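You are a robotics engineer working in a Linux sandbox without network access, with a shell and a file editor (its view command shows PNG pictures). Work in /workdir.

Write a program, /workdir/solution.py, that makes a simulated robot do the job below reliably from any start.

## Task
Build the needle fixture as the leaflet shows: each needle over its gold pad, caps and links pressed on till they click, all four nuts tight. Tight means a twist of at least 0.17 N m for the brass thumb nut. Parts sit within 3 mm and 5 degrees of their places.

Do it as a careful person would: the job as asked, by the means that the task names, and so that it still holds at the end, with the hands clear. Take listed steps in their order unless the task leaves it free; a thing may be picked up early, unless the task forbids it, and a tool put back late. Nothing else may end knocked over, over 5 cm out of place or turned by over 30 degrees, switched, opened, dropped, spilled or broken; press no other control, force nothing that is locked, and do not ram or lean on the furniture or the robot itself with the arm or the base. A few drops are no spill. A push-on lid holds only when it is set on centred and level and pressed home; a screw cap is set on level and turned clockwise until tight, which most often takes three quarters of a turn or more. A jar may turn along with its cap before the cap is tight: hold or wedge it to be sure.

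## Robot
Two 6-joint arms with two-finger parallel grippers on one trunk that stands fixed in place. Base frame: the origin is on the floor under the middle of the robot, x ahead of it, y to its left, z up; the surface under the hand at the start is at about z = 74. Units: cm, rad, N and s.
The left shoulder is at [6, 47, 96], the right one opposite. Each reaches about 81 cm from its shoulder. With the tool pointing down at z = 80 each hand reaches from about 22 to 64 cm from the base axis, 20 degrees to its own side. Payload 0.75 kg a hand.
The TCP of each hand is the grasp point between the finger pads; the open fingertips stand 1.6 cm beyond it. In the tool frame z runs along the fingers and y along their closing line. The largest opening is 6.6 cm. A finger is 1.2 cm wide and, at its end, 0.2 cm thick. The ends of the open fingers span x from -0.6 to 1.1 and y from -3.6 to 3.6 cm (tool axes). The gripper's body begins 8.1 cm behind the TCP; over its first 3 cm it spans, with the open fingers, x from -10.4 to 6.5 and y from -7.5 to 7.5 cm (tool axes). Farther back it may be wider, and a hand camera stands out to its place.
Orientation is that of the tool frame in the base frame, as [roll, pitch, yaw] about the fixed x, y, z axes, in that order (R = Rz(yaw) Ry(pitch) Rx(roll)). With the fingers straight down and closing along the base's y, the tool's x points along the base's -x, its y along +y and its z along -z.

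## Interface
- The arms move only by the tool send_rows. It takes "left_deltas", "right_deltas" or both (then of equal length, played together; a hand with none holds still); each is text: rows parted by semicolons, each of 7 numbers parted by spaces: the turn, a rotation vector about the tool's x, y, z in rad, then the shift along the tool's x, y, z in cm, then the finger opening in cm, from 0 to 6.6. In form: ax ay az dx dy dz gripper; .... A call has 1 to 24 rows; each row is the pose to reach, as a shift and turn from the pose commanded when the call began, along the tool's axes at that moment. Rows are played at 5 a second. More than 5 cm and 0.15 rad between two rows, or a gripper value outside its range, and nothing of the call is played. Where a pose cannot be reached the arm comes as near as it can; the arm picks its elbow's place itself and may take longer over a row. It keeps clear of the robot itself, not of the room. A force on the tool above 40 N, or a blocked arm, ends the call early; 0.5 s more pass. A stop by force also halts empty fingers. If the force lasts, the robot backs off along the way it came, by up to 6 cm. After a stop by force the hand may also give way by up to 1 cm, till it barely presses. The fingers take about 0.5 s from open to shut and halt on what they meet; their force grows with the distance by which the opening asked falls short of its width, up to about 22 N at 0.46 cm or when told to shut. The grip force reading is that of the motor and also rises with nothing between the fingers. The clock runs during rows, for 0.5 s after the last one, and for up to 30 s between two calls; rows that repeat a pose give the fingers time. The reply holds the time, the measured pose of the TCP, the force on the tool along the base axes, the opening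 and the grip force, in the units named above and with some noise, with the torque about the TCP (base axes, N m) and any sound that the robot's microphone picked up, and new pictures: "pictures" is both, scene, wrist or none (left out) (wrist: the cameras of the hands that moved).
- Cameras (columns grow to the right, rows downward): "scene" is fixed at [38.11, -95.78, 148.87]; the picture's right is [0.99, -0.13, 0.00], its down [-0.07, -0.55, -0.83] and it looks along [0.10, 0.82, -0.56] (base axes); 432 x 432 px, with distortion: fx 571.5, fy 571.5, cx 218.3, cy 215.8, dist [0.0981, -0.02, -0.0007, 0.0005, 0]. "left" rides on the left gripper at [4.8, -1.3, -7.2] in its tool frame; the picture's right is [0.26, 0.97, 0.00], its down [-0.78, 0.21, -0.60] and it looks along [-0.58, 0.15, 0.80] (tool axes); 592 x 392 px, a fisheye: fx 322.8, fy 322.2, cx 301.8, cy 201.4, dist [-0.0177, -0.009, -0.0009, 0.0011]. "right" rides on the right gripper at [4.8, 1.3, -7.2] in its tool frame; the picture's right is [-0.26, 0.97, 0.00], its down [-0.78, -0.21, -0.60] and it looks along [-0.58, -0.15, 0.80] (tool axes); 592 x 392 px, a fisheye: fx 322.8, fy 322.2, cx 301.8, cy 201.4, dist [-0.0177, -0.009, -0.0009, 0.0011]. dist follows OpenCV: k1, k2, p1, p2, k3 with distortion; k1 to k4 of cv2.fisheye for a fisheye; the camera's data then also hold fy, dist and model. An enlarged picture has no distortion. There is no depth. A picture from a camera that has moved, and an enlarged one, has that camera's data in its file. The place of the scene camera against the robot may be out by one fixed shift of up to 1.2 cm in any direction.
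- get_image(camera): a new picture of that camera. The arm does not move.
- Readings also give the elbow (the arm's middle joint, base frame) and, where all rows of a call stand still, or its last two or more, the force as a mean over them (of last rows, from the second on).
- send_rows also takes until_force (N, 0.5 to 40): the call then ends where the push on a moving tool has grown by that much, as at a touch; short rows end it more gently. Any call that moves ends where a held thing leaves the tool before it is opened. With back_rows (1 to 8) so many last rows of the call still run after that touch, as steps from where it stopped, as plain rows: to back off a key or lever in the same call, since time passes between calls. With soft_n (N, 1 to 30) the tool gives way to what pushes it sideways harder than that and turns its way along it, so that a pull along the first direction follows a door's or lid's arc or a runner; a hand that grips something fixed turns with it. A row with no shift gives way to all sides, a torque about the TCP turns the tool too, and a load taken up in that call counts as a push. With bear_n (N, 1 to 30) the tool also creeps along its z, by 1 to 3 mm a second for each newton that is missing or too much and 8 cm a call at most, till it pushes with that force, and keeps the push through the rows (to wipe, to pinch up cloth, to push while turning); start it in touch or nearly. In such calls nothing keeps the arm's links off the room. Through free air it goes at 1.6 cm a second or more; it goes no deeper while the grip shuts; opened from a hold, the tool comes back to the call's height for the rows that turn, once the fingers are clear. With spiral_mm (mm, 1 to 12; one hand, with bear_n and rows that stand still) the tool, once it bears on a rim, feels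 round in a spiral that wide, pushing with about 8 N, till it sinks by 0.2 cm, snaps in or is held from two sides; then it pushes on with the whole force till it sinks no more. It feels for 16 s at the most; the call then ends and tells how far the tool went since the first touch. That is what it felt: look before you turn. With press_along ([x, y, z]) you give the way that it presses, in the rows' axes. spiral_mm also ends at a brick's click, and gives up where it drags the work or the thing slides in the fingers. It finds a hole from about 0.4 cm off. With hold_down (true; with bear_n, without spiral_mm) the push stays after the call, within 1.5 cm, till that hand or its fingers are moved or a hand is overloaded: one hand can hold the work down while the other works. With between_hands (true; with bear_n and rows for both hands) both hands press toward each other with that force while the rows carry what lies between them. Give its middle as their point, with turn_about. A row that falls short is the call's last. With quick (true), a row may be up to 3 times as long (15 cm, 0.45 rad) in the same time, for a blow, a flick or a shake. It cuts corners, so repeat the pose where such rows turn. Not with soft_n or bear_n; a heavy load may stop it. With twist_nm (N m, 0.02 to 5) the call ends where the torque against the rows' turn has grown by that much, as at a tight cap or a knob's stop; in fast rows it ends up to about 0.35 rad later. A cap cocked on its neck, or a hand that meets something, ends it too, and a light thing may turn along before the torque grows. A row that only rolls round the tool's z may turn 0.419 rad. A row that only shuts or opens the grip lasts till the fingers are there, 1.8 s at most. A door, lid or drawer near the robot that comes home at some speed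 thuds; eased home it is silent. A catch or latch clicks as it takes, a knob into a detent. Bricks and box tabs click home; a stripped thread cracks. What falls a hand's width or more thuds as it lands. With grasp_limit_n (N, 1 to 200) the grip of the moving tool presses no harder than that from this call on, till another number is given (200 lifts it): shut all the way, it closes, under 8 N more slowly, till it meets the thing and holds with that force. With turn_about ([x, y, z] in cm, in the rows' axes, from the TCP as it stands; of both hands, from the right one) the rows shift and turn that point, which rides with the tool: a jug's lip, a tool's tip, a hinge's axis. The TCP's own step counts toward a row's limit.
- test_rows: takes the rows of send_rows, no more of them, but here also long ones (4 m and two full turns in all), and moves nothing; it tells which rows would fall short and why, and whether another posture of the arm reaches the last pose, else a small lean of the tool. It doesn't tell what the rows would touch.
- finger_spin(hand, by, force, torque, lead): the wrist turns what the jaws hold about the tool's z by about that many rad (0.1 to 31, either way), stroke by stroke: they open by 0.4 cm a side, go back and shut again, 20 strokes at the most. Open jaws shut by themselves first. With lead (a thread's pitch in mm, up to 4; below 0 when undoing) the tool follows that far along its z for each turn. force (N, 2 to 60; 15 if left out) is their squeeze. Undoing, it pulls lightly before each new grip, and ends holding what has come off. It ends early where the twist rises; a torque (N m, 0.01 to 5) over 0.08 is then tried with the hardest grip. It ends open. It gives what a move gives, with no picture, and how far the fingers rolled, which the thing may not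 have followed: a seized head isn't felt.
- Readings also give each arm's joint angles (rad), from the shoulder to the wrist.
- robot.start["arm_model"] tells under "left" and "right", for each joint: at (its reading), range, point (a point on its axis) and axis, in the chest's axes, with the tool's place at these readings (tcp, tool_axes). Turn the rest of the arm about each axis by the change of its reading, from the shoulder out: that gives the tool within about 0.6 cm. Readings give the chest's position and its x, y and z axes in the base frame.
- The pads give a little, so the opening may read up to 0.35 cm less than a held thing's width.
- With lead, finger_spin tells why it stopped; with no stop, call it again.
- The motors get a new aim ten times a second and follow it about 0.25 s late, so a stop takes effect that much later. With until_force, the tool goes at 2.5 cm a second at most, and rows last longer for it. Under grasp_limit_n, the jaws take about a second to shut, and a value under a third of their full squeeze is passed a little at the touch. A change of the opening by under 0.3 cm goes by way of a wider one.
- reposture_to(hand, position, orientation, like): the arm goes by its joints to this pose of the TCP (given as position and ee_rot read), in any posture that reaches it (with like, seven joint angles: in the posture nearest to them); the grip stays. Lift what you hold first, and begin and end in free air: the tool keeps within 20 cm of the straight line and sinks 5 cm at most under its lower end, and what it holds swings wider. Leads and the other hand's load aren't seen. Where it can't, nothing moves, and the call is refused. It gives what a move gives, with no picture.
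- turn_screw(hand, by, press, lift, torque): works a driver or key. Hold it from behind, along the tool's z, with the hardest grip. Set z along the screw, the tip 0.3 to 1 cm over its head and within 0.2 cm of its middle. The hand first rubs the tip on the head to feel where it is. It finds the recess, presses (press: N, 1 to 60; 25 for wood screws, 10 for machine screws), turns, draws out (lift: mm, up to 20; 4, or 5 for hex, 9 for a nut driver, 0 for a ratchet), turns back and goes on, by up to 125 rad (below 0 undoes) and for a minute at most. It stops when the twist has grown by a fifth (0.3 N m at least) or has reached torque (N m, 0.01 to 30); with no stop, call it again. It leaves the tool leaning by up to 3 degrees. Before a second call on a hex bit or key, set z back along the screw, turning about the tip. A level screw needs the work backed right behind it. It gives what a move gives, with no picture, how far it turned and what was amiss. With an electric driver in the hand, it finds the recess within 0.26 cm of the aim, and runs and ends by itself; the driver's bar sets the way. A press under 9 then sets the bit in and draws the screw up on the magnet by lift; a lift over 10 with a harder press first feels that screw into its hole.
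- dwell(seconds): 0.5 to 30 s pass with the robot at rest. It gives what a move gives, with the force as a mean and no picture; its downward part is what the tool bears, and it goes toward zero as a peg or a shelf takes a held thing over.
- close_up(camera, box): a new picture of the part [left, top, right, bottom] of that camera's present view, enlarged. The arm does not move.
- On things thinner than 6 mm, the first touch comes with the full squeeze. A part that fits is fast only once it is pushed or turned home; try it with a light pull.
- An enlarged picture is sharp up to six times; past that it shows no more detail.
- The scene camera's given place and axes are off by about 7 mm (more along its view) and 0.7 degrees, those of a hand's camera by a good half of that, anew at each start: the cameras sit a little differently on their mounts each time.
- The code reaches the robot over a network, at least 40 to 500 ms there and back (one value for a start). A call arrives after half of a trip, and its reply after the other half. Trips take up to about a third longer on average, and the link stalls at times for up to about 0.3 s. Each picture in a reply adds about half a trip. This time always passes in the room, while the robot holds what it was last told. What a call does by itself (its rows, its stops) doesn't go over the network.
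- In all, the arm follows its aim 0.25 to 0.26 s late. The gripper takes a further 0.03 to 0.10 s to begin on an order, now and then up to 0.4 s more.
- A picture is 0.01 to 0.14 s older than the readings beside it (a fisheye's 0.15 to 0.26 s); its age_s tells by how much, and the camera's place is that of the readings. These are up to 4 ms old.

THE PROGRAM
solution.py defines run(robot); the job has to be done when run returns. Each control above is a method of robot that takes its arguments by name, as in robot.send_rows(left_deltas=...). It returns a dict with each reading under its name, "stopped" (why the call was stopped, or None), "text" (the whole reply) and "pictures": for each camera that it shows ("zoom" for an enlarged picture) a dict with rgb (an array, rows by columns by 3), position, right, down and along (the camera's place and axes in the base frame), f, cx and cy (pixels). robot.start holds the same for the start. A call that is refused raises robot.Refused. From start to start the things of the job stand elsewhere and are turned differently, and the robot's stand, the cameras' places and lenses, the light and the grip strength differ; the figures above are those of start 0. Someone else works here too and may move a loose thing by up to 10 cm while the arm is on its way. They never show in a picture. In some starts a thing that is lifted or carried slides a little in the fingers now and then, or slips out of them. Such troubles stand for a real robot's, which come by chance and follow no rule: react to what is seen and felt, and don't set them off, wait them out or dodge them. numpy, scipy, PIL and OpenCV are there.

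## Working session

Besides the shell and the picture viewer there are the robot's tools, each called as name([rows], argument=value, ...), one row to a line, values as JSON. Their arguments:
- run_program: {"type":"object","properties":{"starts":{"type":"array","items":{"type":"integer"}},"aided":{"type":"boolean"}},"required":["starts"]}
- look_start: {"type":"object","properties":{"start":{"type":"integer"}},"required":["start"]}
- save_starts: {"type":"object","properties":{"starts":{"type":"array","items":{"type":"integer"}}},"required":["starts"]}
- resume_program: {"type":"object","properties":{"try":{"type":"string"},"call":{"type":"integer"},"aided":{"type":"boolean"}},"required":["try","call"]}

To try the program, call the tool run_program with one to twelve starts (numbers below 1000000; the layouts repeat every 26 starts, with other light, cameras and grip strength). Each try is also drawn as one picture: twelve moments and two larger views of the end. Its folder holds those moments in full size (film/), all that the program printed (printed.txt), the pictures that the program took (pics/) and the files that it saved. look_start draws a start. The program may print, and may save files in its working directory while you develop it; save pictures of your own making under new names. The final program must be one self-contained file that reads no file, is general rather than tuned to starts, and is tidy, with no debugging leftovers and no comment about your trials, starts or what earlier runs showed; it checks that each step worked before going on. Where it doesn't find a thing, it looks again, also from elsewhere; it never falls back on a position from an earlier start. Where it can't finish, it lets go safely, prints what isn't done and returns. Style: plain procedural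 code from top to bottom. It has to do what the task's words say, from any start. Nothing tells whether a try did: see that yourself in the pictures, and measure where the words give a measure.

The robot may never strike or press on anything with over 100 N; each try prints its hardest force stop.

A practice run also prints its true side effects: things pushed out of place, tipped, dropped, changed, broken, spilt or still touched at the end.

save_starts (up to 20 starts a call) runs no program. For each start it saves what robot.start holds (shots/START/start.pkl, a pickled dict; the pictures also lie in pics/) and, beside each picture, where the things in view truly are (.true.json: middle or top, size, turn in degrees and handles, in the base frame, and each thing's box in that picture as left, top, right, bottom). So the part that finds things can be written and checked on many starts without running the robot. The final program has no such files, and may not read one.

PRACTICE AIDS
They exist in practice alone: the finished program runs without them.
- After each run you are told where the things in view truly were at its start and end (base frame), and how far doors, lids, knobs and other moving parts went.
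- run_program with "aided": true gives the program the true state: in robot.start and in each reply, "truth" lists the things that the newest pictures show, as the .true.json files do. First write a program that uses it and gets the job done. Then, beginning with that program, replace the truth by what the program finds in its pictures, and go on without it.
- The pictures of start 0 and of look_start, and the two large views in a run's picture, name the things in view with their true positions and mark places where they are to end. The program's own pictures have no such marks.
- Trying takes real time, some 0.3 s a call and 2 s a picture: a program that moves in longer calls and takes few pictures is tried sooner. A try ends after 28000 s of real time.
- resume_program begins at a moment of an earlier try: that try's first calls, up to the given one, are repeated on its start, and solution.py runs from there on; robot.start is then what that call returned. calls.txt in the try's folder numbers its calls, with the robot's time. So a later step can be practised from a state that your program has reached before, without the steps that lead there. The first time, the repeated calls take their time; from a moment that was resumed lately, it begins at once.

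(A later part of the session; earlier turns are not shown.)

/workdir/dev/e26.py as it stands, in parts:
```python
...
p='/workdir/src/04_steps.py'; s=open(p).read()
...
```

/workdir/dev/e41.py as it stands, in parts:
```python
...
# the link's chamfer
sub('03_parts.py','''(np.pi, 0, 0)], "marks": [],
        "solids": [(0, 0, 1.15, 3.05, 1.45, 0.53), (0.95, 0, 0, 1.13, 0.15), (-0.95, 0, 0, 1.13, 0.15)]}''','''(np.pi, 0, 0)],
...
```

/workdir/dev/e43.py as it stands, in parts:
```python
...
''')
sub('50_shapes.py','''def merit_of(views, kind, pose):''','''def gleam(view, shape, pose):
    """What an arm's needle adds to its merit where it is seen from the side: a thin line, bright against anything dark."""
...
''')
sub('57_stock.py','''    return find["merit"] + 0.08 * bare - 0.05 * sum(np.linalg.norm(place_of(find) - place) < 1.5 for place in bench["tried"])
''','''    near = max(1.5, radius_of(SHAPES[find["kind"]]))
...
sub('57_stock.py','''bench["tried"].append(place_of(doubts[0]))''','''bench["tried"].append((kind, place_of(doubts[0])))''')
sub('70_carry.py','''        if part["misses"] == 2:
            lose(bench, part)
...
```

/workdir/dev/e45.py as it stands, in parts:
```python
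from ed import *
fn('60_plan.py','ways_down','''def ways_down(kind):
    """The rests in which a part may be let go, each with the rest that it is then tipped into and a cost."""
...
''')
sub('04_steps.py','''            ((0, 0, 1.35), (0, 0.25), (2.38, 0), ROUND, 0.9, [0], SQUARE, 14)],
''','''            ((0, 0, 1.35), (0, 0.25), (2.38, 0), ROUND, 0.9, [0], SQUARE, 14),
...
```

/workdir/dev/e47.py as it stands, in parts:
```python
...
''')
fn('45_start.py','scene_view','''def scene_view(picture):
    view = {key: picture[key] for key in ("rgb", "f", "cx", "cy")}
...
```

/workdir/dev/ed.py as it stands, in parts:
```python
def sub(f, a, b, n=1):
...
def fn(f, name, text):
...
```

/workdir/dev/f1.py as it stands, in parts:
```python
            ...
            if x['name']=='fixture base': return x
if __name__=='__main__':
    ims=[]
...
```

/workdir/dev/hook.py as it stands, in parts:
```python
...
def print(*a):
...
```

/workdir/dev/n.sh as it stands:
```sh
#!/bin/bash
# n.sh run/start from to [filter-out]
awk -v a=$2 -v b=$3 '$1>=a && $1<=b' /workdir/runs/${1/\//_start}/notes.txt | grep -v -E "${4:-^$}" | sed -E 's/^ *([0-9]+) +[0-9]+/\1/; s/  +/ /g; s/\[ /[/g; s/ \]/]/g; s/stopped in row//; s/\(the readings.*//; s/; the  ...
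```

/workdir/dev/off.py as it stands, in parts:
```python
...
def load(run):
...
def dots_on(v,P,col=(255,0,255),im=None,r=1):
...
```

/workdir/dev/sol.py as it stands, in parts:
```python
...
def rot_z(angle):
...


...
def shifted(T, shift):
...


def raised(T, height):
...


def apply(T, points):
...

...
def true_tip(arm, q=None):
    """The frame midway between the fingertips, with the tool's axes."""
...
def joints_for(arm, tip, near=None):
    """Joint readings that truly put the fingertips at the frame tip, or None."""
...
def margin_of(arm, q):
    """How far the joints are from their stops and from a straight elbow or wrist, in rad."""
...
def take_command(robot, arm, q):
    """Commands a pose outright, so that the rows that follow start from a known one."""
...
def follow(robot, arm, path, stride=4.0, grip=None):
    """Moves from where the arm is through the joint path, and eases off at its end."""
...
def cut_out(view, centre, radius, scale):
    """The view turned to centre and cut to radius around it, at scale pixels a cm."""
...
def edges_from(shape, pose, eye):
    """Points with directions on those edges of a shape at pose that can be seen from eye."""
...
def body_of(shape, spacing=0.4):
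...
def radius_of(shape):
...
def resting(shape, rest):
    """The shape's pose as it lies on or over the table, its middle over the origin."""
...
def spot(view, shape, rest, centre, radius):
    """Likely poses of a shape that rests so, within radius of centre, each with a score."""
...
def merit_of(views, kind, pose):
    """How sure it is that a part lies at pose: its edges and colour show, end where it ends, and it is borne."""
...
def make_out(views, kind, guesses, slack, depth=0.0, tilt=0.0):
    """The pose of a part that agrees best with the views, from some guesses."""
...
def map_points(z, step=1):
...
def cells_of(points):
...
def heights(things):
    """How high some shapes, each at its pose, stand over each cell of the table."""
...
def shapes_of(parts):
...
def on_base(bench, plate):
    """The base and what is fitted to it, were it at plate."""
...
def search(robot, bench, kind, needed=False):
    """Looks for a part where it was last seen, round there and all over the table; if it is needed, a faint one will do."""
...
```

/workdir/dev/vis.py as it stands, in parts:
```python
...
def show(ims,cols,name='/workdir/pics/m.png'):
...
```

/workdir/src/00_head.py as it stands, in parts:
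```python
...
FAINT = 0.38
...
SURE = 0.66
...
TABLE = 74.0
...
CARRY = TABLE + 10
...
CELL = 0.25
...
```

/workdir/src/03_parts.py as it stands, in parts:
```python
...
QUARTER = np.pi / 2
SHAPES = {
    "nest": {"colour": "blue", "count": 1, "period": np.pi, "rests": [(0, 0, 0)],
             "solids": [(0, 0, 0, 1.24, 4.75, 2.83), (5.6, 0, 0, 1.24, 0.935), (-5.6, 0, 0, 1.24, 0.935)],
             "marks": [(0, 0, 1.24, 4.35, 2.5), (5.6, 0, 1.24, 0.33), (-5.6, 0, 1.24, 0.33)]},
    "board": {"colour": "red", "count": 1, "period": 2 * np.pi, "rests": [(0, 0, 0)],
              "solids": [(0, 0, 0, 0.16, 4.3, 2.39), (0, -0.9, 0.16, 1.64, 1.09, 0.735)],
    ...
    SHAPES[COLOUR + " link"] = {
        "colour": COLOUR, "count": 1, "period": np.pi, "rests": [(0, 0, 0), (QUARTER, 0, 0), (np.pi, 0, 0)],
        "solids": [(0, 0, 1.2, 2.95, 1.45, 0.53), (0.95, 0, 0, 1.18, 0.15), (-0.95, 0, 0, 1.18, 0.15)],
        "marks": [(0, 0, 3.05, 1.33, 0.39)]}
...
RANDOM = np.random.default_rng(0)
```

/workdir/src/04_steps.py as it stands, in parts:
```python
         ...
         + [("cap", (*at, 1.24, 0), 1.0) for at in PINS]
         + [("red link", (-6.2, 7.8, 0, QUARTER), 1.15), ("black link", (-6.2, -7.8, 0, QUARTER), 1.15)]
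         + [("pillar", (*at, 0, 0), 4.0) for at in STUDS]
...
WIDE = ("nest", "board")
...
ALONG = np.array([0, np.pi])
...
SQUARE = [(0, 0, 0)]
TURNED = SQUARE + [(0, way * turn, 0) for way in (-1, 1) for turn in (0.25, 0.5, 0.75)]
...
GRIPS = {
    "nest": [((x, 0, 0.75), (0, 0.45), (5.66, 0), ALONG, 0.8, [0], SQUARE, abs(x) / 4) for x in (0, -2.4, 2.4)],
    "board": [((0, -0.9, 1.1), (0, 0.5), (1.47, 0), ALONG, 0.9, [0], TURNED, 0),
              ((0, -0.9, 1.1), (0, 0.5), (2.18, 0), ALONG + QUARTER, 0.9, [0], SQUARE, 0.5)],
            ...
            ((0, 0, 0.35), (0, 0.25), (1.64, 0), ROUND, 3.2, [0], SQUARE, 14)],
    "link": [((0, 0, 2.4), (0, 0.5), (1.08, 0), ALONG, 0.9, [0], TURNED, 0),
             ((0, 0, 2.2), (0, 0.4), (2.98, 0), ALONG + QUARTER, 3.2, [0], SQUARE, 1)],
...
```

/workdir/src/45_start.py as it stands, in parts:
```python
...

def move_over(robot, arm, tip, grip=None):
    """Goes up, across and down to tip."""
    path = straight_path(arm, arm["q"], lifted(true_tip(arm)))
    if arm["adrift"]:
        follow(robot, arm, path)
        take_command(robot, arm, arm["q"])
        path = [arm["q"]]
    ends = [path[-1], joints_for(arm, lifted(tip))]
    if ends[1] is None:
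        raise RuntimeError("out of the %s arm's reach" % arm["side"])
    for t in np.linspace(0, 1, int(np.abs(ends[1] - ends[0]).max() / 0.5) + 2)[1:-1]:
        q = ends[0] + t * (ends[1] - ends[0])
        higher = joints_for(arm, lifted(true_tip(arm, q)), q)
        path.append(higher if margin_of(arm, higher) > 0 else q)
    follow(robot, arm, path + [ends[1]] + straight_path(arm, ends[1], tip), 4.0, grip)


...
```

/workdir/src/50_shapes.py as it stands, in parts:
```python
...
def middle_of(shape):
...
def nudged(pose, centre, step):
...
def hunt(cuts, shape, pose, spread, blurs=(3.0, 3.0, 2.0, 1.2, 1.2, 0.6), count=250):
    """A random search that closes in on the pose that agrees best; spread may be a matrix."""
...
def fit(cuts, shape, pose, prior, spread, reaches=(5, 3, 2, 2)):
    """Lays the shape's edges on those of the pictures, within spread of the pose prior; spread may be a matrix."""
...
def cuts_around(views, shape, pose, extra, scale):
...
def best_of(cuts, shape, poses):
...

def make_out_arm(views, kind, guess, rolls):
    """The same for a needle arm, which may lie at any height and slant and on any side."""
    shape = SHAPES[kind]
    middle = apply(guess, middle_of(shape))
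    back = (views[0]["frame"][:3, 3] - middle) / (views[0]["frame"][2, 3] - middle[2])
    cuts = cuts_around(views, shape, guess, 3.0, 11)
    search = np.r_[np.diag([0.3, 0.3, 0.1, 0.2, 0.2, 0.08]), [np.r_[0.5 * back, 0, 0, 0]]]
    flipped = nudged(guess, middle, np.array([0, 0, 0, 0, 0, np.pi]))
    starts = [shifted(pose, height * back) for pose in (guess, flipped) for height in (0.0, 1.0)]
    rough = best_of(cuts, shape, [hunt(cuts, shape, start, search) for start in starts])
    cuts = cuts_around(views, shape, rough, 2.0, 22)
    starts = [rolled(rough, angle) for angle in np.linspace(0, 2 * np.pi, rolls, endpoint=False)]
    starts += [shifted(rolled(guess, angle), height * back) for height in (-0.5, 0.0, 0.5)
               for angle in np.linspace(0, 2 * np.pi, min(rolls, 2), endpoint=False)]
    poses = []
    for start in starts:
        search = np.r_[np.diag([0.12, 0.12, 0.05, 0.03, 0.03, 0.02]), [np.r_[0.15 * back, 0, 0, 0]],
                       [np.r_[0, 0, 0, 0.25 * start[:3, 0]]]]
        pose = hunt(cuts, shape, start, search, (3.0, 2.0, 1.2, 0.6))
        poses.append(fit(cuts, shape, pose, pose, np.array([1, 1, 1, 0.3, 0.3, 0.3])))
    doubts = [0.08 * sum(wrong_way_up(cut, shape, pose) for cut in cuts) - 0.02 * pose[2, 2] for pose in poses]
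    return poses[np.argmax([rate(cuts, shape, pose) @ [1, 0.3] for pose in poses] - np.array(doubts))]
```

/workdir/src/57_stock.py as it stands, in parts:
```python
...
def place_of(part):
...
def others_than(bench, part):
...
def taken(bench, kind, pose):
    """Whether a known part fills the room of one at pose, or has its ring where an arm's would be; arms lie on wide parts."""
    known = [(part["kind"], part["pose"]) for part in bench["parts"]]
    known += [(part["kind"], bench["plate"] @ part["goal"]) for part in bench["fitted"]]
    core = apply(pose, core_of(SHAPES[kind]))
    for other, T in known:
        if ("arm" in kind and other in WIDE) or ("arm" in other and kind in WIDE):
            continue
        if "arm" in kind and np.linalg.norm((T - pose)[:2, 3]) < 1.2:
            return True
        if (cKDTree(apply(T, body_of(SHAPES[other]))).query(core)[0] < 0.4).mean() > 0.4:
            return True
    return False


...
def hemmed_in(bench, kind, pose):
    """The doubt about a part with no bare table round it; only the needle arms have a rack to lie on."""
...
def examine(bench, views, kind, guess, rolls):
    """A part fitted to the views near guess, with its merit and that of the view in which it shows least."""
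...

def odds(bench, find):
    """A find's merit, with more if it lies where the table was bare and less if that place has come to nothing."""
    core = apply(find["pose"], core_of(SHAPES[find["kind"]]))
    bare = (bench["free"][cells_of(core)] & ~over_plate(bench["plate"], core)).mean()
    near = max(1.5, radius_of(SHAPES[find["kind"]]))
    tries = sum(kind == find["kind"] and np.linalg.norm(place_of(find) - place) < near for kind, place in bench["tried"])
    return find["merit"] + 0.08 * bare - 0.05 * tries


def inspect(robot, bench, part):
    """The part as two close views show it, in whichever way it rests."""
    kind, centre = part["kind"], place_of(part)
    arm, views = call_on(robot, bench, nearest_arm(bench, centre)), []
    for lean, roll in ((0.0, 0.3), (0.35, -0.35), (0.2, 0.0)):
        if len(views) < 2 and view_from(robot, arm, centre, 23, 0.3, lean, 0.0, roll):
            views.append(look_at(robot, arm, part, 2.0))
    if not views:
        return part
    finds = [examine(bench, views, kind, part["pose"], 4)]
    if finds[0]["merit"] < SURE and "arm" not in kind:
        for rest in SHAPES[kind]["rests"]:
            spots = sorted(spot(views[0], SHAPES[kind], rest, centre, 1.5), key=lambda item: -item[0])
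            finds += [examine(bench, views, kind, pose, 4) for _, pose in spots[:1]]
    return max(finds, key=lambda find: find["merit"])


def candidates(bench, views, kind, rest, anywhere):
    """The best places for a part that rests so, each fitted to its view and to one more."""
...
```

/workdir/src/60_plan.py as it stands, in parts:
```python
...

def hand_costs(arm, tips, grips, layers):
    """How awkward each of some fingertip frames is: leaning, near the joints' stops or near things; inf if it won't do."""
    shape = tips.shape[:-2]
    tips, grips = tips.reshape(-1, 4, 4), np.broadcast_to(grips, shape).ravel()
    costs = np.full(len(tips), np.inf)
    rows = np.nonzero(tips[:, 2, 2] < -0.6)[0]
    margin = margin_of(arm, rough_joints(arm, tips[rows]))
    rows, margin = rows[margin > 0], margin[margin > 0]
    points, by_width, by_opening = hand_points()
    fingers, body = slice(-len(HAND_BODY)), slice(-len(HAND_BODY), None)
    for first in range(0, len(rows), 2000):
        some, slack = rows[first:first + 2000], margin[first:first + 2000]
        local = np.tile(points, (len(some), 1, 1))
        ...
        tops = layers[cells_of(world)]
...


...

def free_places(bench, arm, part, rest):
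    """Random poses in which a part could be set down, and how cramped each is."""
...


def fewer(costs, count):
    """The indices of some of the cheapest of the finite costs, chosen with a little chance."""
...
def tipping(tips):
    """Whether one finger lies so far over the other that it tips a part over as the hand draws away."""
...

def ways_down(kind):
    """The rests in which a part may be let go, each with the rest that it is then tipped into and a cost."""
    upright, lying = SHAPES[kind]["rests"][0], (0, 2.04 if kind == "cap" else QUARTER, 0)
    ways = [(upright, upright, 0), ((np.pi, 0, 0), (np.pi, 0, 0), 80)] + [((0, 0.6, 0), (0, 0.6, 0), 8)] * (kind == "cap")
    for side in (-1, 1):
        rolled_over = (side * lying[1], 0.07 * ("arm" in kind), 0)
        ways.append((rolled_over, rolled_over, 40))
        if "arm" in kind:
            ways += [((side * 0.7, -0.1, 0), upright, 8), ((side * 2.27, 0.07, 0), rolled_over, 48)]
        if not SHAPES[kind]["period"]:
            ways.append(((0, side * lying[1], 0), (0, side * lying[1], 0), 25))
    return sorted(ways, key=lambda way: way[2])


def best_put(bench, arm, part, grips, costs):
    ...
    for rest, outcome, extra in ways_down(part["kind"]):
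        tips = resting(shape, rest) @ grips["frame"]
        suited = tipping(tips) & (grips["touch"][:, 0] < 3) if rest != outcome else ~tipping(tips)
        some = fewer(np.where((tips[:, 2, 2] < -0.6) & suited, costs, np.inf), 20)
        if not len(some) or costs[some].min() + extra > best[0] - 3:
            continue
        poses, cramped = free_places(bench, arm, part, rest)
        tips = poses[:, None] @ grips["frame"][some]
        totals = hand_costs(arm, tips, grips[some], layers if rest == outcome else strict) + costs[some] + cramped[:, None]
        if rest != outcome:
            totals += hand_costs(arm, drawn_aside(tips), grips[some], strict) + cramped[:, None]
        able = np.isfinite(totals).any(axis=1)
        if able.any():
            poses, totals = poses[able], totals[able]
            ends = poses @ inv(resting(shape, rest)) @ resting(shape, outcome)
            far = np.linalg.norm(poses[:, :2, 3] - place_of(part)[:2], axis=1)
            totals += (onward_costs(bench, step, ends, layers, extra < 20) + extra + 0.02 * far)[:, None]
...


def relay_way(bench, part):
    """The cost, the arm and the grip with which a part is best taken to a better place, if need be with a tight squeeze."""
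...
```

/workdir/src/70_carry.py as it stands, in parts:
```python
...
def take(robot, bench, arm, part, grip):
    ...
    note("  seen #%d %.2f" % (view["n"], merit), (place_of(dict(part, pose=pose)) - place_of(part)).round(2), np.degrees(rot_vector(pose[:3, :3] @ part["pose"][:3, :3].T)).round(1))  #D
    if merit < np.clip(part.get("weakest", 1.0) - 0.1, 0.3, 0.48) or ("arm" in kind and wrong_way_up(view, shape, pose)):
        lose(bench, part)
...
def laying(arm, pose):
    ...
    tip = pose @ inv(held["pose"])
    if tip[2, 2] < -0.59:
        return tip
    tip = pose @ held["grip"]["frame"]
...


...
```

View /workdir/pics/m.png

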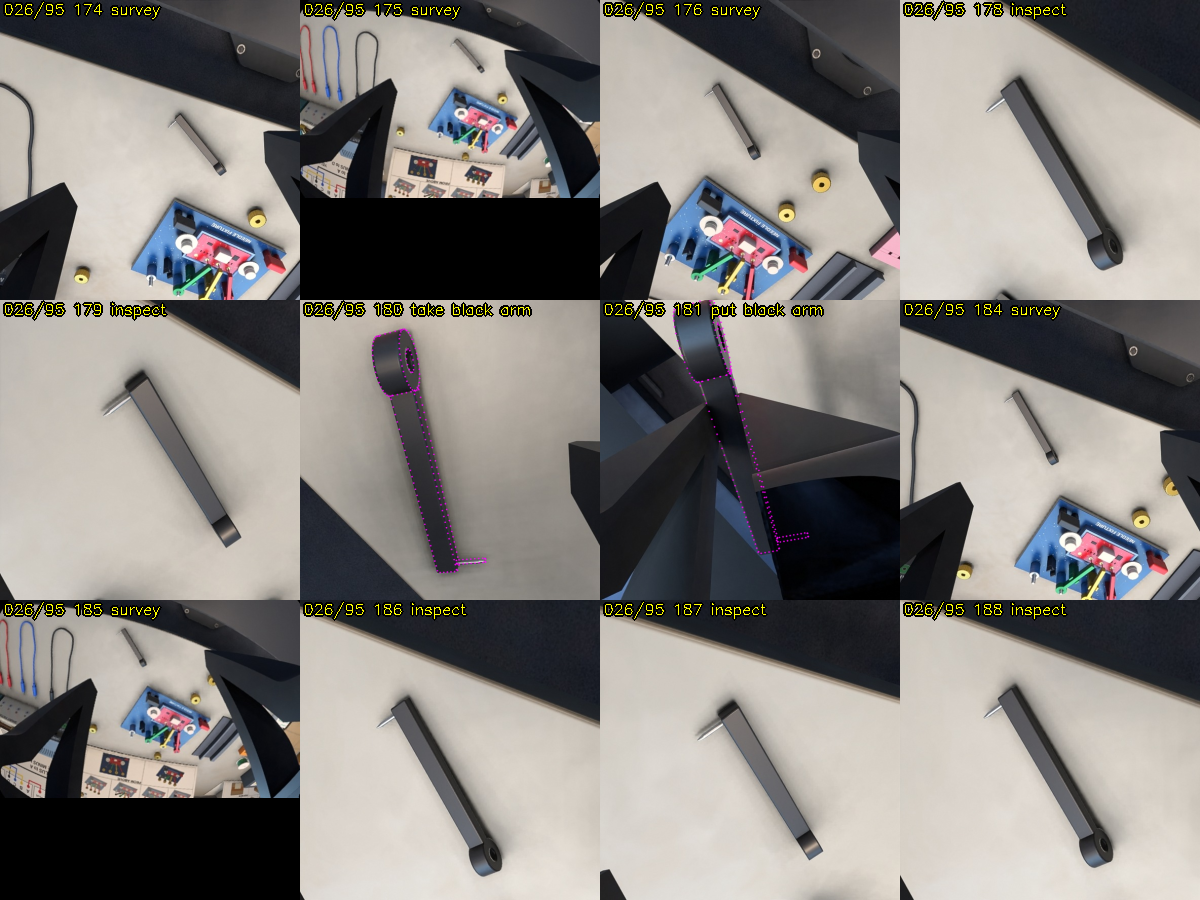

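```bash
cd /workdir/dev; python3 - <<'E'
import glob,re
for f in sorted(glob.glob('/workdir/runs/02[1-6]*/notes.txt')):
    L=open(f).read().split('\n')
    for i,l in enumerate(L):
        m=re.search(r'put (\w+ arm) .* lean (40|130) ',l)
        if m:
            t=[x for x in L[:i] if ' take ' in x][-1]; nxt=[x for x in L[i:] if ' take '+m[1] in x or 'TROUBLE' in x][:1]
            ins=[x for x in L[i:L.index(nxt[0])] if 'inspect '+m[1] in x][-1:] if nxt else []
            h=[x for x in L[i:i+8] if 'in hand' in x or ' down ' in x]
            print(f.split('/')[-2],m[1],t[t.index(' x '):],'|',' '.join(re.sub(' +',' ',x[x.rindex('['):]) for x in h),'->',ins[0][ins[0].index('lean'):] if ins else nxt[0][10:60] if nxt else None)
E
```

```text
Traceback (most recent call last):
  File "<stdin>", line 10, in <module>
ValueError: substring not found
```

```bash
cd /workdir/dev; cat > z9.py <<'E'
import glob,re,sys
for f in sorted(glob.glob('/workdir/runs/%s*/notes.txt'%sys.argv[1])):
    L=open(f).read().split('\n')
    for i,l in enumerate(L):
        m=re.search(r'put (\w+ arm) .* lean (\d\d+) ',l)
        if m and int(m[2])>15:
            t=[x for x in L[:i] if ' take ' in x][-1]; nxt=[x for x in L[i:] if ' take '+m[1] in x or 'TROUBLE' in x][:1]
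            ins=[x for x in L[i:L.index(nxt[0])] if 'inspect '+m[1] in x][-1:] if nxt else []
            h=[x for x in L[i:i+8] if 'in hand' in x or ' down ' in x]
            print(f.split('/')[-2],m[1],m[2],t[t.find(' lean '):],'|',' '.join(re.sub(' +',' ',x[x.rindex('['):]) for x in h),'->',ins[0][ins[0].find('lean'):] if ins else nxt[0][10:60] if nxt else None)
E
python3 z9.py '02[1-6]' | cut -c1-190
```

```text
021_start2 red arm 40  lean 13 w 0.84 cost 8.8 | [ 0.03 -0.05 -0.08 -0. -0.1 0. ] [ 0.04 -0.09 -0.01] -> lean 90
021_start2 red arm 40  lean 30 w 0.84 cost 8.8 | [ 0.05 0. 0.09 -0. 0.1 0. ] [ 0.09 0. -0.02] -> lean 89
021_start2 red arm 40  lean 22 w 0.84 cost 8.0 | [ 0.26 -0.05 0.34 0. -3.1 0. ] [0.02 0.03 0.25] -> lean 89
021_start2 red arm 40  lean 5 w 0.84 cost 6.8 | [-0.05 -0. -0. -0. 0.1 0. ] [0. 0.08 0.03] -> lean 9
021_start8 yellow arm 40  lean 10 w 0.89 cost 5.0 | [ 0.18 0.05 -0.1 0. 0. -0. ] [-0.24 0.32 -0.83] [ 0.16 0.05 -0.1 0. 0. -0. ] [-0.03 0.21 -0.38] -> TROUBLE something lies where the yellow
021_start8 yellow arm 40  lean 10 w 0.89 cost 5.0 | [ 0.16 0.05 -0.1 0. 0. -0. ] [-0.03 0.21 -0.38] -> lean 87
021_start8 yellow arm 40  lean 23 w 0.89 cost 5.0 | [ 0.17 0.03 0.14 0. -0.1 0. ] [-0. 0.16 -0.04] -> lean 10
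022_start17 yellow arm 40  lean 4 x 0.0 w 0.89 span 0.89 cost 5.0 | [ 0.07 -0.01 0.08 0. 0.1 -0. ] [-0.23 -0.05 -0.04] -> lean 10
022_start7 green arm 90  lean 30 x 2.0 w 0.84 span 1.14 cost 17.8 | [0.07 0.04 0.25 0. 0.1 0. ] [-0.05 0.03 -0.08] -> lean 88
022_start7 green arm 40  lean 4 x 0.0 w 0.89 span 0.89 cost 5.0 | [ 0.02 -0.02 0.01 -0. 0.2 0. ] [-0.21 0.06 0.02] -> TROUBLE stopped in row 9 (right hand): the held th
022_start8 yellow arm 90  lean 17 x 0.0 w 0.89 span 0.89 cost 5.0 | [0.05 0.08 0.48 0. 0.1 0. ] [ 0.05 -0.01 0.11] -> lean 88
024_start3 black arm 40  lean 4 x 0.0 w 0.89 span 0.89 cost 5.0 | [-0.05 0.05 0.06 0. 0. 0. ] [-0.08 0.04 -0.03] -> lean 9
024_start33 green arm 90  lean 5 x 0.0 w 0.89 span 0.89 cost 13.0 | [ 0.03 0.05 0.02 0. -0.1 0. ] [-0.1 -0.04 0.03] -> lean 88
024_start34 yellow arm 90  lean 9 x 0.0 w 0.89 span 0.89 cost 5.0 | [ 0.02 0.03 -0.25 0. -0. 0. ] [-0.19 -0.01 -0.01] -> lean 90
024_start34 yellow arm 40  lean 13 x 0.0 w 0.89 span 0.89 cost 5.0 | [ 0.08 0. -0.01 0. -0.2 -0. ] [-0.04 -0.05 -0. ] -> lean 10
025_start59 green arm 90  lean 5 x 0.0 w 0.89 span 0.89 cost 13.0 | [-0.18 0.04 -0.45 0. -0. 0. ] [-0.09 0.27 -0.24] -> lean 91
025_start59 green arm 40  lean 5 x 0.0 w 0.89 span 0.89 cost 5.0 | [-0. -0.02 -0.02 0. 0. 0. ] [ 0.13 -0.07 0.04] -> lean 10
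026_start29 black arm 40  lean 4 x 0.0 w 0.89 span 0.89 cost 5.8 | [0.21 0.05 0.23 0. 0.6 0. ] [-0.1 0. -0.25] -> lean 8
026_start41 yellow arm 130  lean 9 x 0.0 w 1.79 span 1.79 cost 5.8 | [-0.13 0.04 -0.05 0.1 0.1 0.9 ] [-0.08 0.01 -0.06] -> lean 180
026_start41 yellow arm 130  lean 17 x 0.0 w 1.79 span 1.79 cost 5.8 | [ 0.16 -0.04 0.14 -0.1 -0.1 0.2 ] -> TROUBLE stopped in row 1 (left hand): the held thi
026_start60 yellow arm 90  lean 9 x 0.0 w 0.89 span 0.89 cost 5.0 |  -> TROUBLE the held thing left the tool (rehearsed) 
026_start60 yellow arm 40  lean 26 x 2.0 w 0.84 span 0.99 cost 12.0 | [ 0.02 -0.04 0.21 0. -5.2 0. ] [-0.16 0.09 -0. ] -> lean 88
026_start95 black arm 40  lean 21 x 2.0 w 0.84 span 0.84 cost 7.8 | [ 0.18 -0.01 0.32 0. -0.2 0. ] [-0.12 -0.06 0.04] -> lean 89
026_start95 black arm 40  lean 16 x 2.0 w 0.84 span 0.99 cost 12.0 | [ 0.06 0.02 0.16 0. -0.1 0. ] [-0.2 0.03 0.03] -> lean 90
026_start95 black arm 40  lean 5 x 0.0 w 0.89 span 0.89 cost 13.0 | [-0.16 -0. 0.07 0. -0.3 0. ] [-0.23 -0.02 0.06] -> lean 9
```

```bash
cd /workdir/dev; for a in "38 258 290" "54 222 250" "29 245 275" "44 222 250" "54 360 500"; do set -- $a; echo "== $1"; W=130 ./n.sh 026/$1 $2 $3 "settle|sink|dots|blotch|direct|relay cost|search" | head -24; done; python3 - <<'E'
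from off import *
for s,c0,c1,k in ((38,255,285,'pillar'),(54,220,248,'pillar'),(29,243,270,'pillar')):
    d=pickle.load(open('/workdir/runs/026_start%d/log.pkl'%s,'rb')); prev=None
    for v in d['views']:
        if c0<=v['call']<=c1:
            t=sorted((t['centre'],t['tilt']) for t in v['truth'] if k in t['name'])
            if t!=prev: print(s,v['call'],t)
            prev=t
E
```

```text
== 38
259 drag plan 3.9 right 15 [45.4 -19.6] -16 ['pillar']
259 take pillar right [45.5 -19.7 75.2] lean 0 x 0.0 w 1.58 span 1.58 cost 0.0
262 seen #91 0.80 [0.03 -0.01 -0.] [0. -0. -0.]
265 at grip [0.01 -0.11 -0.11]
266 shut 0.00 of 1.58
268 TROUBLE the fingers didn't get hold of the pillar 
268 drag plan 3.9 right 15 [45.4 -19.6] -16 ['pillar']
268 take pillar right [45.6 -19.7 75.2] lean 0 x 0.0 w 1.58 span 1.58 cost 0.0
271 seen #92 0.08 [1.51 1.01 0.] [0. 0. 0.]
271 TROUBLE the pillar doesn't lie as it did 
277 drag plan 3.9 right 15 [45.4 -19.6] -16 ['pillar']
277 take pillar right [45.8 -11.7 75.2] lean 0 x 0.0 w 1.58 span 1.58 cost 0.0
279 seen #97 0.80 [0.07 -0.01 -0.] [0. -0. -0.]
282 at grip [-0.07 0.05 -0.04]
283 shut 1.40 of 1.58
284 put pillar [38.8 -4.8 74.] lean 0 cost 0.9
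286 in hand #98 [0.65 0.63 0.64 0.61] w 1.40 [0.04 -0.02 -0.07 -0. 0. -0.]
287 down [-0.07 -0.21 -0.1]
289 drag plan 2.9 right 15 [45.4 -19.6] -16 []
289 pull 15 cost 0.6 lean 0 along 0.99
== 54
224 drag plan 5.0 right 21 [45. -18.5] -17 ['pillar']
224 take pillar right [45.6 -18.2 75.2] lean 0 x 0.0 w 1.58 span 1.58 cost 0.0
226 seen #80 0.81 [0.02 0.02 -0.] [-0. -0. -0.]
229 at grip [0.06 -0.02 0.01]
230 shut 0.00 of 1.58
232 TROUBLE the fingers didn't get hold of the pillar 
232 drag plan 5.0 right 21 [45. -18.5] -17 ['pillar']
232 take pillar right [45.6 -18.1 75.2] lean 0 x 0.0 w 1.58 span 1.58 cost 0.0
235 seen #81 -0.00 [0. 0. 0.] [0. 0. 0.]
235 TROUBLE the pillar doesn't lie as it did 
242 drag plan 5.0 right 21 [45. -18.5] -17 ['pillar']
242 take pillar right [41.3 -13.9 75.2] lean 0 x 0.0 w 1.58 span 1.58 cost 0.0
244 seen #86 0.77 [0.03 0.1 0.] [0. 0. 0.]
247 at grip [0.05 0.11 0.07]
248 shut 1.44 of 1.58
249 put pillar [36.8 -6. 74.] lean 0 cost 3.0
== 29
245 down [-0. 0.05 -0.]
247 drag plan 5.3 right 17 [43. -16.2] -20 ['pillar', 'pillar']
247 take pillar right [58.2 -22.2 75.2] lean 9 x 0.0 w 1.58 span 1.58 cost 0.0
249 seen #86 0.83 [0.11 0.09 -0.] [-0. -0. -0.]
252 at grip [-0.09 -0.04 -0.04]
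253 shut 0.00 of 1.58
255 TROUBLE the fingers didn't get hold of the pillar 
255 drag plan 5.3 right 17 [43. -16.2] -20 ['pillar', 'pillar']
255 take pillar right [58.3 -22.1 75.2] lean 9 x 0.0 w 1.58 span 1.58 cost 0.0
258 seen #87 0.00 [0. 0. 0.] [0. 0. 0.]
258 TROUBLE the pillar doesn't lie as it did 
264 drag plan 4.3 right 17 [43. -16.2] -20 ['pillar']
264 take pillar right [40.2 -22.6 75.2] lean 0 x 0.0 w 1.58 span 1.58 cost 0.0
266 seen #92 0.80 [-0.03 0.03 0.] [0. 0. 0.]
269 at grip [-0.01 0.05 0.07]
270 shut 1.42 of 1.58
271 put pillar [32.5 -27.5 74.] lean 0 cost 0.9
274 in hand #93 [0.67 0.66 0.67 0.56] w 1.42 [0.04 0.01 0.06 0. -0. 0.]
275 down [-0.01 -0.03 -0.01]
== 44
224 drag plan 8.2 right 21 [39.7 -12.1] -19 ['pillar', 'pillar', 'pillar', 'nut']
224 take nut right [32.3 -15.4 74.9] lean 0 x 0.0 w 2.38 span 2.38 cost 0.0
226 seen #75 0.77 [0.03 0.02 -0.] [-0. 0. -0.]
229 at grip [0.03 0.21 0.13]
230 shut 0.02 of 2.38
232 TROUBLE the fingers didn't get hold of the nut 
232 drag plan 8.2 right 21 [39.7 -12.1] -19 ['pillar', 'pillar', 'pillar', 'nut']
232 take nut right [32.3 -15.4 74.9] lean 0 x 0.0 w 2.38 span 2.38 cost 0.0
235 seen #76 -0.40 [0. 0. 0.] [0. 0. 0.]
235 TROUBLE the nut doesn't lie as it did 
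241 drag plan 8.2 right 21 [39.7 -12.1] -19 ['pillar', 'pillar', 'pillar', 'nut']
241 take nut right [40.3 -19.8 74.9] lean 0 x 0.0 w 2.38 span 2.38 cost 0.0
243 seen #81 0.75 [0.09 0.07 -0.] [-0. 0. -0.]
246 at grip [0.08 0.02 0.06]
247 shut 2.28 of 2.38
248 put nut [32.5 -25.5 74.] lean 0 cost 0.7
250 in hand #82 [0.78 0.75 0.74 0.63] w 2.28 [0.06 -0.01 0.03 -0. -0.3 -0.]
== 54
363 seen #105 0.68 [0.07 0.04 0.] [-0. -0. -0.9]
366 at grip [-0.05 0.03 -0.02]
367 shut 2.89 of 2.98
368 put black link [43.9 5.5 74.5] lean 90 cost 56.4
370 in hand #106 [0.67 0.69 0.69 0.54] w 2.89 [0. 0.02 -0.07 0. -0.2 0.]
371 down [0.06 0.07 -0.09]
383 inspect black link 0.58 -> 0.65 odds 0.73 [42.5 5. 74.5] lean 90
383 take black link right [42.5 5. 74.5] lean 47 x 0.0 w 2.98 span 2.98 cost 6.0
388 seen #113 0.40 [-0.14 -0.04 0.01] [-0. -0. -0.1]
388 TROUBLE the black link doesn't lie as it did 
401 inspect black link 0.58 -> 0.65 odds 0.73 [42.6 5. 74.5] lean 90
401 take black link left [42.6 5. 74.5] lean 47 x 0.0 w 2.98 span 2.98 cost 6.0
403 seen #120 0.36 [-0.19 -0.14 0.01] [-0. -0. 0.6]
403 TROUBLE the black link doesn't lie as it did 
413 inspect black link 0.59 -> 0.66 odds 0.74 [42.6 5. 74.5] lean 90
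413 take black link right [42.6 5. 74.5] lean 47 x 0.0 w 2.98 span 2.98 cost 6.0
418 seen #127 0.47 [-0.06 0.03 0.01] [-0. 0. 0.5]
418 TROUBLE the black link doesn't lie as it did 
431 inspect black link 0.59 -> 0.66 odds 0.74 [42.6 5. 74.5] lean 90
431 take black link left [42.6 5. 74.5] lean 47 x 0.0 w 2.98 span 2.98 cost 6.0
433 seen #134 0.34 [-0.12 -0.1 0.01] [-0. -0. 0.5]
433 TROUBLE the black link doesn't lie as it did 
443 inspect black link 0.58 -> 0.65 odds 0.73 [42.5 5. 74.5] lean 90
443 take black link left [42.5 5. 74.5] lean 47 x 0.0 w 2.98 span 2.98 cost 6.0
38 256 [([40.0, -34.7, 75.2], 0), ([44.0, -37.1, 75.2], 0), ([45.2, -19.7, 75.2], 0), ([64.5, -30.3, 75.2], 0)]
38 271 [([40.0, -34.7, 75.2], 0), ([44.0, -37.1, 75.2], 0), ([45.5, -11.8, 75.2], 0), ([64.5, -30.3, 75.2], 0)]
54 220 [([45.9, -18.3, 75.2], 0), ([48.3, -32.1, 75.2], 0), ([71.2, -22.1, 75.2], 0), ([73.4, -29.0, 75.2], 0)]
54 235 [([41.7, -13.9, 75.2], 0), ([48.3, -32.1, 75.2], 0), ([71.2, -22.1, 75.2], 0), ([73.4, -29.0, 75.2], 0)]
29 244 [([40.5, -21.5, 75.2], 0), ([50.8, -33.3, 75.2], 0), ([55.9, -24.6, 75.2], 0), ([58.6, -20.7, 75.2], 0)]
29 258 [([40.5, -21.5, 75.2], 0), ([50.8, -33.3, 75.2], 0), ([55.9, -24.6, 75.2], 0), ([67.1, -23.6, 75.2], 0)]
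```

```bash
cd /workdir/dev; cat > e48.py <<'E'
from ed import *
fn('45_start.py','move_over','''def way_up(arm, q):
    """Joint angles that take the fingertips from q to carrying height: straight up, or from the shoulder at full stretch."""
    path = [q]
    while true_tip(arm, path[-1])[2, 3] < CARRY - 0.05:
        tip = true_tip(arm, path[-1])
        higher = joints_for(arm, raised(tip, min(2.5, CARRY - tip[2, 3])), path[-1])
        path.append(higher if margin_of(arm, higher) > -0.15 else path[-1] - [0, 0.03, 0, 0, 0, 0])
    return path


def move_over(robot, arm, tip, grip=None):
    """Goes up, across and down to tip."""
    end = joints_for(arm, tip)
    if margin_of(arm, end) < -0.25:
        raise RuntimeError("out of the %s arm's reach" % arm["side"])
    path, down = way_up(arm, arm["q"]), way_up(arm, end)[::-1]
    if arm["adrift"]:
        follow(robot, arm, path)
        take_command(robot, arm, arm["q"])
        path = [arm["q"]]
    start, change = path[-1], down[0] - path[-1]
    for t in np.linspace(0, 1, int(np.abs(change).max() / 0.5) + 2)[1:-1]:
        path.append(way_up(arm, start + t * change)[-1])
    follow(robot, arm, path + down, 4.0, grip)
''')
sub('03_parts.py','''"rests": [(0, 0, 0), (QUARTER, 0, 0), (np.pi, 0, 0)],
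        "solids": [(0, 0, 1.2''','''"rests": [(0, 0, 0), (QUARTER, 0, 0), (np.pi, 0, 0), (0, QUARTER, 0)],
        "solids": [(0, 0, 1.2''')
sub('04_steps.py','''    "nest": [((x, 0, 0.75), (0, 0.45), (5.66, 0), ALONG, 0.8, [0], SQUARE, abs(x) / 4) for x in (0, -2.4, 2.4)],''',
'''    "nest": [((x, 0, 0.75), (0, 0.45), (5.66, 0), ALONG, 0.8, [0], SQUARE, abs(x) / 4) for x in (0, -2.4, 2.4)]
            + [((x, 0, 0.7), (0, 0.5), (1.87, 0), ALONG, 0.5, [0], SQUARE, 12) for x in (-5.75, 5.75)],''')
sub('04_steps.py','''(1.08, 0), ALONG, 0.9, [0], TURNED, 0)''','''(1.08, 0), ALONG, 1.7, [0], TURNED, 0)''')
sub('57_stock.py','''        if ("arm" in kind and other in WIDE) or ("arm" in other and kind in WIDE):''','''        if ("arm" in kind and other in WIDE) or ("arm" in other and kind in WIDE) or (kind, other) == ("board", "nest"):''')
sub('57_stock.py','''"""Whether a known part fills the room of one at pose, or has its ring where an arm's would be; arms lie on wide parts."""''',
 '''"""Whether a known part fills the room of one at pose, or has its ring where an arm's would be; some lie on others."""''')
sub('57_stock.py','''def odds(''','''def examine_askew(bench, views, kind, guess):
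    """The same for a part that may be propped on something at any slant."""
    pose = make_out(views, kind, [guess] * 4, 0.3, 0.5, 0.8 / max(2.5, radius_of(SHAPES[kind])))
    pose = make_out(views, kind, [pose] * 2, 0.15, 0.2, 0.3 / max(2.5, radius_of(SHAPES[kind])))
    merits = [merit_of([view], kind, pose) for view in views]
    return {"kind": kind, "pose": pose, "merit": np.mean(merits) - hemmed_in(bench, kind, pose) - 0.04, "weakest": min(merits)}


def odds(''')
sub('57_stock.py','''            finds += [examine(bench, views, kind, pose, 4) for _, pose in spots[:1]]
''','''            finds += [examine(bench, views, kind, pose, 4) for _, pose in spots[:1]]
        finds.sort(key=lambda find: -find["merit"])
        if finds[0]["merit"] < SURE and len(views) == 2:
            finds += [examine_askew(bench, views, kind, find["pose"]) for find in finds[:2]]
''')
sub('70_carry.py','''np.clip(part.get("weakest", 1.0) - 0.1, 0.3, 0.48)''','''np.clip(part.get("weakest", 1.0) - 0.7 - 0.6 * planned[2, 2], 0.3, 0.48)''')
fn('60_plan.py','free_places','''def free_places(bench, arm, part, rest, outcome):
    """Random poses in which a part could be let go, those in which it then ends, and how cramped each is."""
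    shape = SHAPES[part["kind"]]
    used = heights(on_base(bench, bench["plate"]) + shapes_of(others_than(bench, part))) > 0
    room = cv2.distanceTransform((bench["free"] & ~used & ~bench["reserved"]).astype(np.uint8), cv2.DIST_L2, 5) * CELL
    reach = np.linalg.norm(map_points(0)[..., :2] - arm["points"][1, :2], axis=2)
    spots = map_points(0)[(room > 1.0) & (reach < 70) & (map_points(0)[..., 0] < bench["first plate"][0, 3] + 9)]
    places = np.tile(np.eye(4), (8000 if len(spots) else 0, 1, 1))
    places[:, :3, 3] = spots[RANDOM.integers(max(1, len(spots)), size=len(places))]
    places[:, :3, :3] = [rot_z(turn) for turn in np.arange(72) * np.pi / 36] [0] if False else turns_by(RANDOM.uniform(-np.pi, np.pi, len(places)))
''')
fn('60_plan.py','free_places','''def free_places(bench, arm, part, rest, outcome):
    """Random poses in which a part could be let go, those in which it then ends, and how cramped or near the edge each is."""
    shape = SHAPES[part["kind"]]
    used = heights(on_base(bench, bench["plate"]) + shapes_of(others_than(bench, part))) > 0
    room = cv2.distanceTransform((bench["free"] & ~used & ~bench["reserved"]).astype(np.uint8), cv2.DIST_L2, 5) * CELL
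    reach = np.linalg.norm(map_points(0)[..., :2] - arm["points"][1, :2], axis=2)
    spots = map_points(0)[(room > 1.0) & (reach < 70) & (map_points(0)[..., 0] < bench["first plate"][0, 3] + 9)]
    if not len(spots):
        return np.zeros((0, 4, 4)), np.zeros((0, 4, 4)), np.zeros(0)
    places = np.tile(np.eye(4), (8000, 1, 1))
    places[:, :3, 3] = RANDOM.choice(spots, len(places))
    places[:, :3, :3] = Rotation.from_rotvec(RANDOM.uniform(-np.pi, np.pi, (len(places), 1)) * [0, 0, 1]).as_matrix()
    start, end = resting(shape, rest), resting(shape, outcome)
    start[:2, 3] = end[:2, 3]
    rows, columns = cells_of(apply(end, body_of(shape, 1.2)) @ places[:, :3, :3].transpose(0, 2, 1) + places[:, None, :3, 3])
    gaps, inward = room[rows, columns].min(axis=1), (rows.min(axis=1) - bench["front edge"]) * CELL
    cramped = 1.5 * np.maximum(0, 2.0 - gaps) + 0.5 * np.maximum(0, 5.0 - inward)
    chosen = np.nonzero(gaps > 0.7)[0][:700]
    return places[chosen] @ start, places[chosen] @ end, cramped[chosen]
''')
fn('60_plan.py','ways_down','''def ways_down(kind):
    """The rests in which a part may be let go, each with the rest that it then falls or is tipped into, and a cost."""
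    upright, lying = SHAPES[kind]["rests"][0], 2.04 if kind == "cap" else QUARTER
    rests = [(upright, 0), ((np.pi, 0, 0), 80)] + [((0, 0.6, 0), 8)] * (kind == "cap")
    for side in (-1, 1):
        rests.append(((side * lying, 0.07 * ("arm" in kind), 0), 40))
        if "link" in kind or not SHAPES[kind]["period"]:
            rests.append(((0, side * lying, 0), 40 if "link" in kind else 25))
    ways = [(rest, rest, cost) for rest, cost in rests]
    if "arm" in kind:
        ways += [((0.7, -0.1, 0), upright, 8), ((-0.7, -0.1, 0), upright, 8), ((0, -1.3, 0), upright, 19)]
    return sorted(ways, key=lambda way: way[2])
''')
sub('60_plan.py','''        tips = resting(shape, rest) @ grips["frame"]
        suited = tipping(tips) & (grips["touch"][:, 0] < 3) if rest != outcome else ~tipping(tips)
        some = fewer(np.where((tips[:, 2, 2] < -0.6) & suited, costs, np.inf), 20)
''','''        tips, tipped = resting(shape, rest) @ grips["frame"], rest[0] != outcome[0]
        suited = tipping(tips) & (grips["touch"][:, 0] == 0) if tipped else ~tipping(tips)
        some = fewer(np.where(steep_enough(tips) & suited, costs, np.inf), 20)
''')
sub('60_plan.py','''        poses, cramped = free_places(bench, arm, part, rest)
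''','''        poses, ends, cramped = free_places(bench, arm, part, rest, outcome)
''')
sub('60_plan.py','''layers if rest == outcome else strict) + costs[some] + cramped[:, None]
        if rest != outcome:
''','''strict if tipped else layers) + costs[some] + cramped[:, None]
        if tipped:
''')
sub('60_plan.py','''            poses, totals = poses[able], totals[able]
            ends = poses @ inv(resting(shape, rest)) @ resting(shape, outcome)
''','''            poses, ends, totals = poses[able], ends[able], totals[able]
''')
sub('60_plan.py','''    rows = np.nonzero(tips[:, 2, 2] < -0.6)[0]
''','''    rows = np.nonzero(steep_enough(tips))[0]
''')
sub('60_plan.py','''def hand_costs(''','''def steep_enough(tips):
    """Whether the hand may lean so; further when the fingertips are well above the table."""
    return tips[..., 2, 2] < np.where(tips[..., 2, 3] > TABLE + 4.5, -0.4, -0.6)


def hand_costs(''')
sub('70_carry.py','''    if tip[2, 2] < -0.59:
''','''    if steep_enough(tip):
''')
E
python3 e48.py && ./build.sh && cat > g3.py <<'E'
from off import *
import zlib, sol
def snap(d,c):
    k=max(k for k in d['snap'] if k!='ready' and k<=c); b=pickle.loads(zlib.decompress(d['snap'][k])); b.setdefault('tried',[]); return b
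def replay_inspect(run,call,kind,pose=None):
    d=load(run); b=snap(d,call)
    vs=[v for v in d['views'] if v['tag']=='inspect' and call-6<=v['call']<=call][-2:]
    it=iter(vs); sol.view_from=lambda *a,**k: True; sol.look_at=lambda *a,**k: next(it); sol.call_on=lambda r,b,a:a
    return d,b,vs
if __name__=='__main__':
    ims=[]
    for run,call,kind,c,rest in (('026_start38',375,'red link',(36.1,9,74.5),1),('026_start42',378,'red link',(41.7,28.3,75.5),0),('026_start44',465,'black link',(38.9,.1,74.5),1),('026_start58',215,'board',(45.5,1.4,74.8),0)):
        d,b,vs=replay_inspect(run,call,kind); sh=SHAPES[kind]
        sp=sorted(spot(vs[0],sh,sh['rests'][rest],np.array(c),1.5),key=lambda s:-s[0])
        g=sp[0][1] if sp else shifted(resting(sh,sh['rests'][rest]),[c[0],c[1],0])
        t=time.time(); f=sol.inspect(None,b,dict(kind=kind,pose=g,merit=0.4))
        print(run,kind,round(f['merit'],2),round(f['weakest'],2),place_of(f).round(1),f['pose'][2,:3].round(2),'%.1fs'%(time.time()-t))
        for v in vs:
            k=cut_out(v,place_of(f),radius_of(sh)+1.5,150/(radius_of(sh)+1.5)); k['rgb']=k['rgb'].clip(0,255).astype(np.uint8)
            ims.append(dots_on(k,edges_from(sh,f['pose'],k['frame'][:3,3]))[:298,:298])
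        b['parts']=[p for p in b['parts'] if p['kind']!=kind]+[f]; r=relay_way(b,f); print('   relay',round(r[0],1),r[1]['side'],None if r[2] is None else (r[2]['width'],r[2]['cost']))
    show(ims,4)
E
python3 g3.py
```

```text
2609 solution.py
026_start38 red link 0.42 0.15 [36.1  9.  74.5] [-0.  1. -0.] 4.4s
   relay 67.7 left (np.float64(2.98), np.float64(6.0))
026_start42 red link 0.45 0.36 [41.8 28.4 75.4] [-1.  0.  0.] 3.7s
   relay 18.1 left (np.float64(1.08), np.float64(11.5))
026_start44 black link 0.54 0.35 [38.9  0.1 74.5] [-0.  1. -0.] 4.0s
   relay 65.2 left (np.float64(2.98), np.float64(6.0))
026_start58 board 0.85 0.86 [45.5  1.5 75.5] [0.1  0.06 0.99] 4.5s
   relay 1.2 left (np.float64(1.47), np.float64(0.0))
```

View /workdir/pics/m.png

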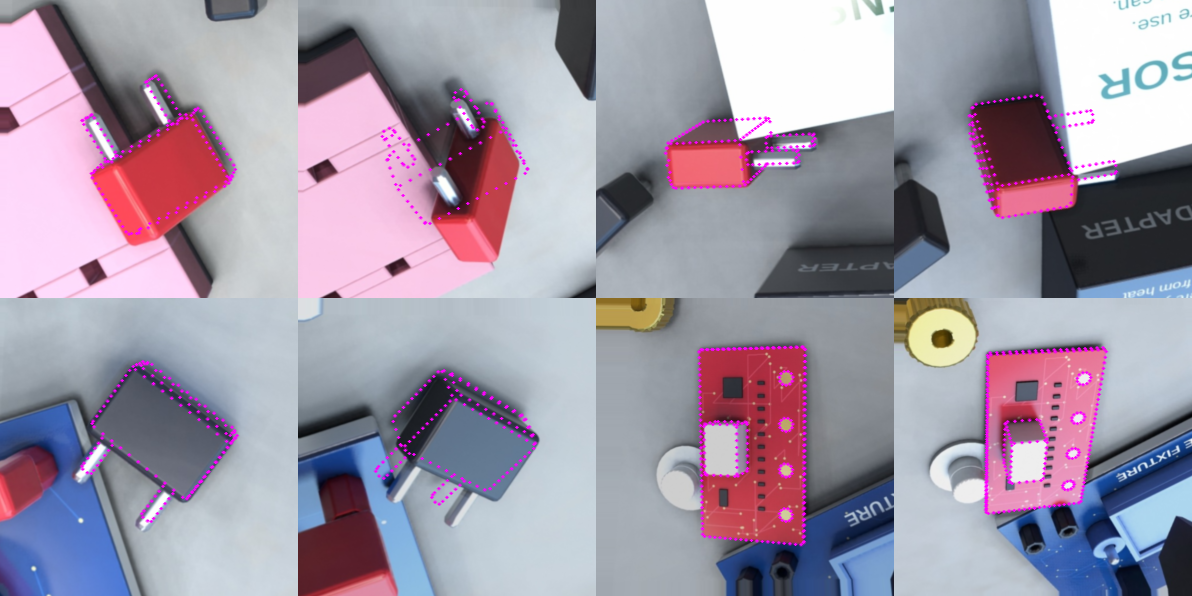

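```bash
cd /workdir/dev; cat > e49.py <<'E'
from ed import *
fn('57_stock.py','examine_askew','''def examine_askew(bench, views, kind, guess):
    """The same for a part that is propped on something at a slant."""
    pose = make_out_askew(views, kind, guess)
    merits = [merit_of([view], kind, pose) for view in views]
    return {"kind": kind, "pose": pose, "merit": np.mean(merits) - hemmed_in(bench, kind, pose) - 0.04, "weakest": min(merits)}
''')
sub('57_stock.py','''        finds.sort(key=lambda find: -find["merit"])
        if finds[0]["merit"] < SURE and len(views) == 2:
            finds += [examine_askew(bench, views, kind, find["pose"]) for find in finds[:2]]
''','''        best = max(finds, key=lambda find: find["merit"])
        if FAINT - 0.1 < best["merit"] < SURE and len(views) == 2:
            finds.append(examine_askew(bench, views, kind, best["pose"]))
''')
sub('50_shapes.py','''def make_out_arm(''','''def make_out_askew(views, kind, guess):
    """The same for a part that is tilted any way from the guess."""
    shape = SHAPES[kind]
    middle, body, most = apply(guess, middle_of(shape)), body_of(shape), min(0.8, 1.6 / radius_of(shape))
    starts = [nudged(guess, middle, share * most * np.array([0, 0, 0, np.cos(way), np.sin(way), 0]))
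              for share in (0.4, 1.0) for way in np.arange(8) * np.pi / 4]
    starts = [raised(start, apply(guess, body)[:, 2].min() - apply(start, body)[:, 2].min()) for start in starts]
    search, scale = np.repeat([0.35, 0.25 * most], 3), np.clip(45 / radius_of(shape), 10, 20)
    cuts = cuts_around(views, shape, guess, 2.5, scale)
    rough = best_of(cuts, shape, [hunt(cuts, shape, start, search, (3.0, 3.0, 2.0, 1.2, 0.6)) for start in starts])
    cuts = cuts_around(views, shape, rough, 1.0, 2 * scale)
    rough = best_of(cuts, shape, [hunt(cuts, shape, rough, search / 2) for _ in range(2)])
    return fit(cuts, shape, rough, rough, 2 * search)


def make_out_arm(''')
E
python3 e49.py && ./build.sh && python3 g3.py
```

```text
2623 solution.py
026_start38 red link 0.64 0.67 [36.1  9.2 75.5] [-0.87  0.49  0.03] 4.6s
   relay 38.3 left (np.float64(1.08), np.float64(24.5))
026_start42 red link 0.45 0.36 [41.8 28.4 75.4] [-1.  0.  0.] 3.8s
   relay 18.1 left (np.float64(1.08), np.float64(11.5))
026_start44 black link 0.54 0.38 [38.9  0.1 74.5] [-0.  1. -0.] 3.6s
   relay 65.1 left (np.float64(2.98), np.float64(6.0))
026_start58 board 0.85 0.86 [45.5  1.5 75.5] [0.1  0.06 0.99] 4.0s
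   relay 1.5 left (np.float64(2.18), np.float64(0.5))
```

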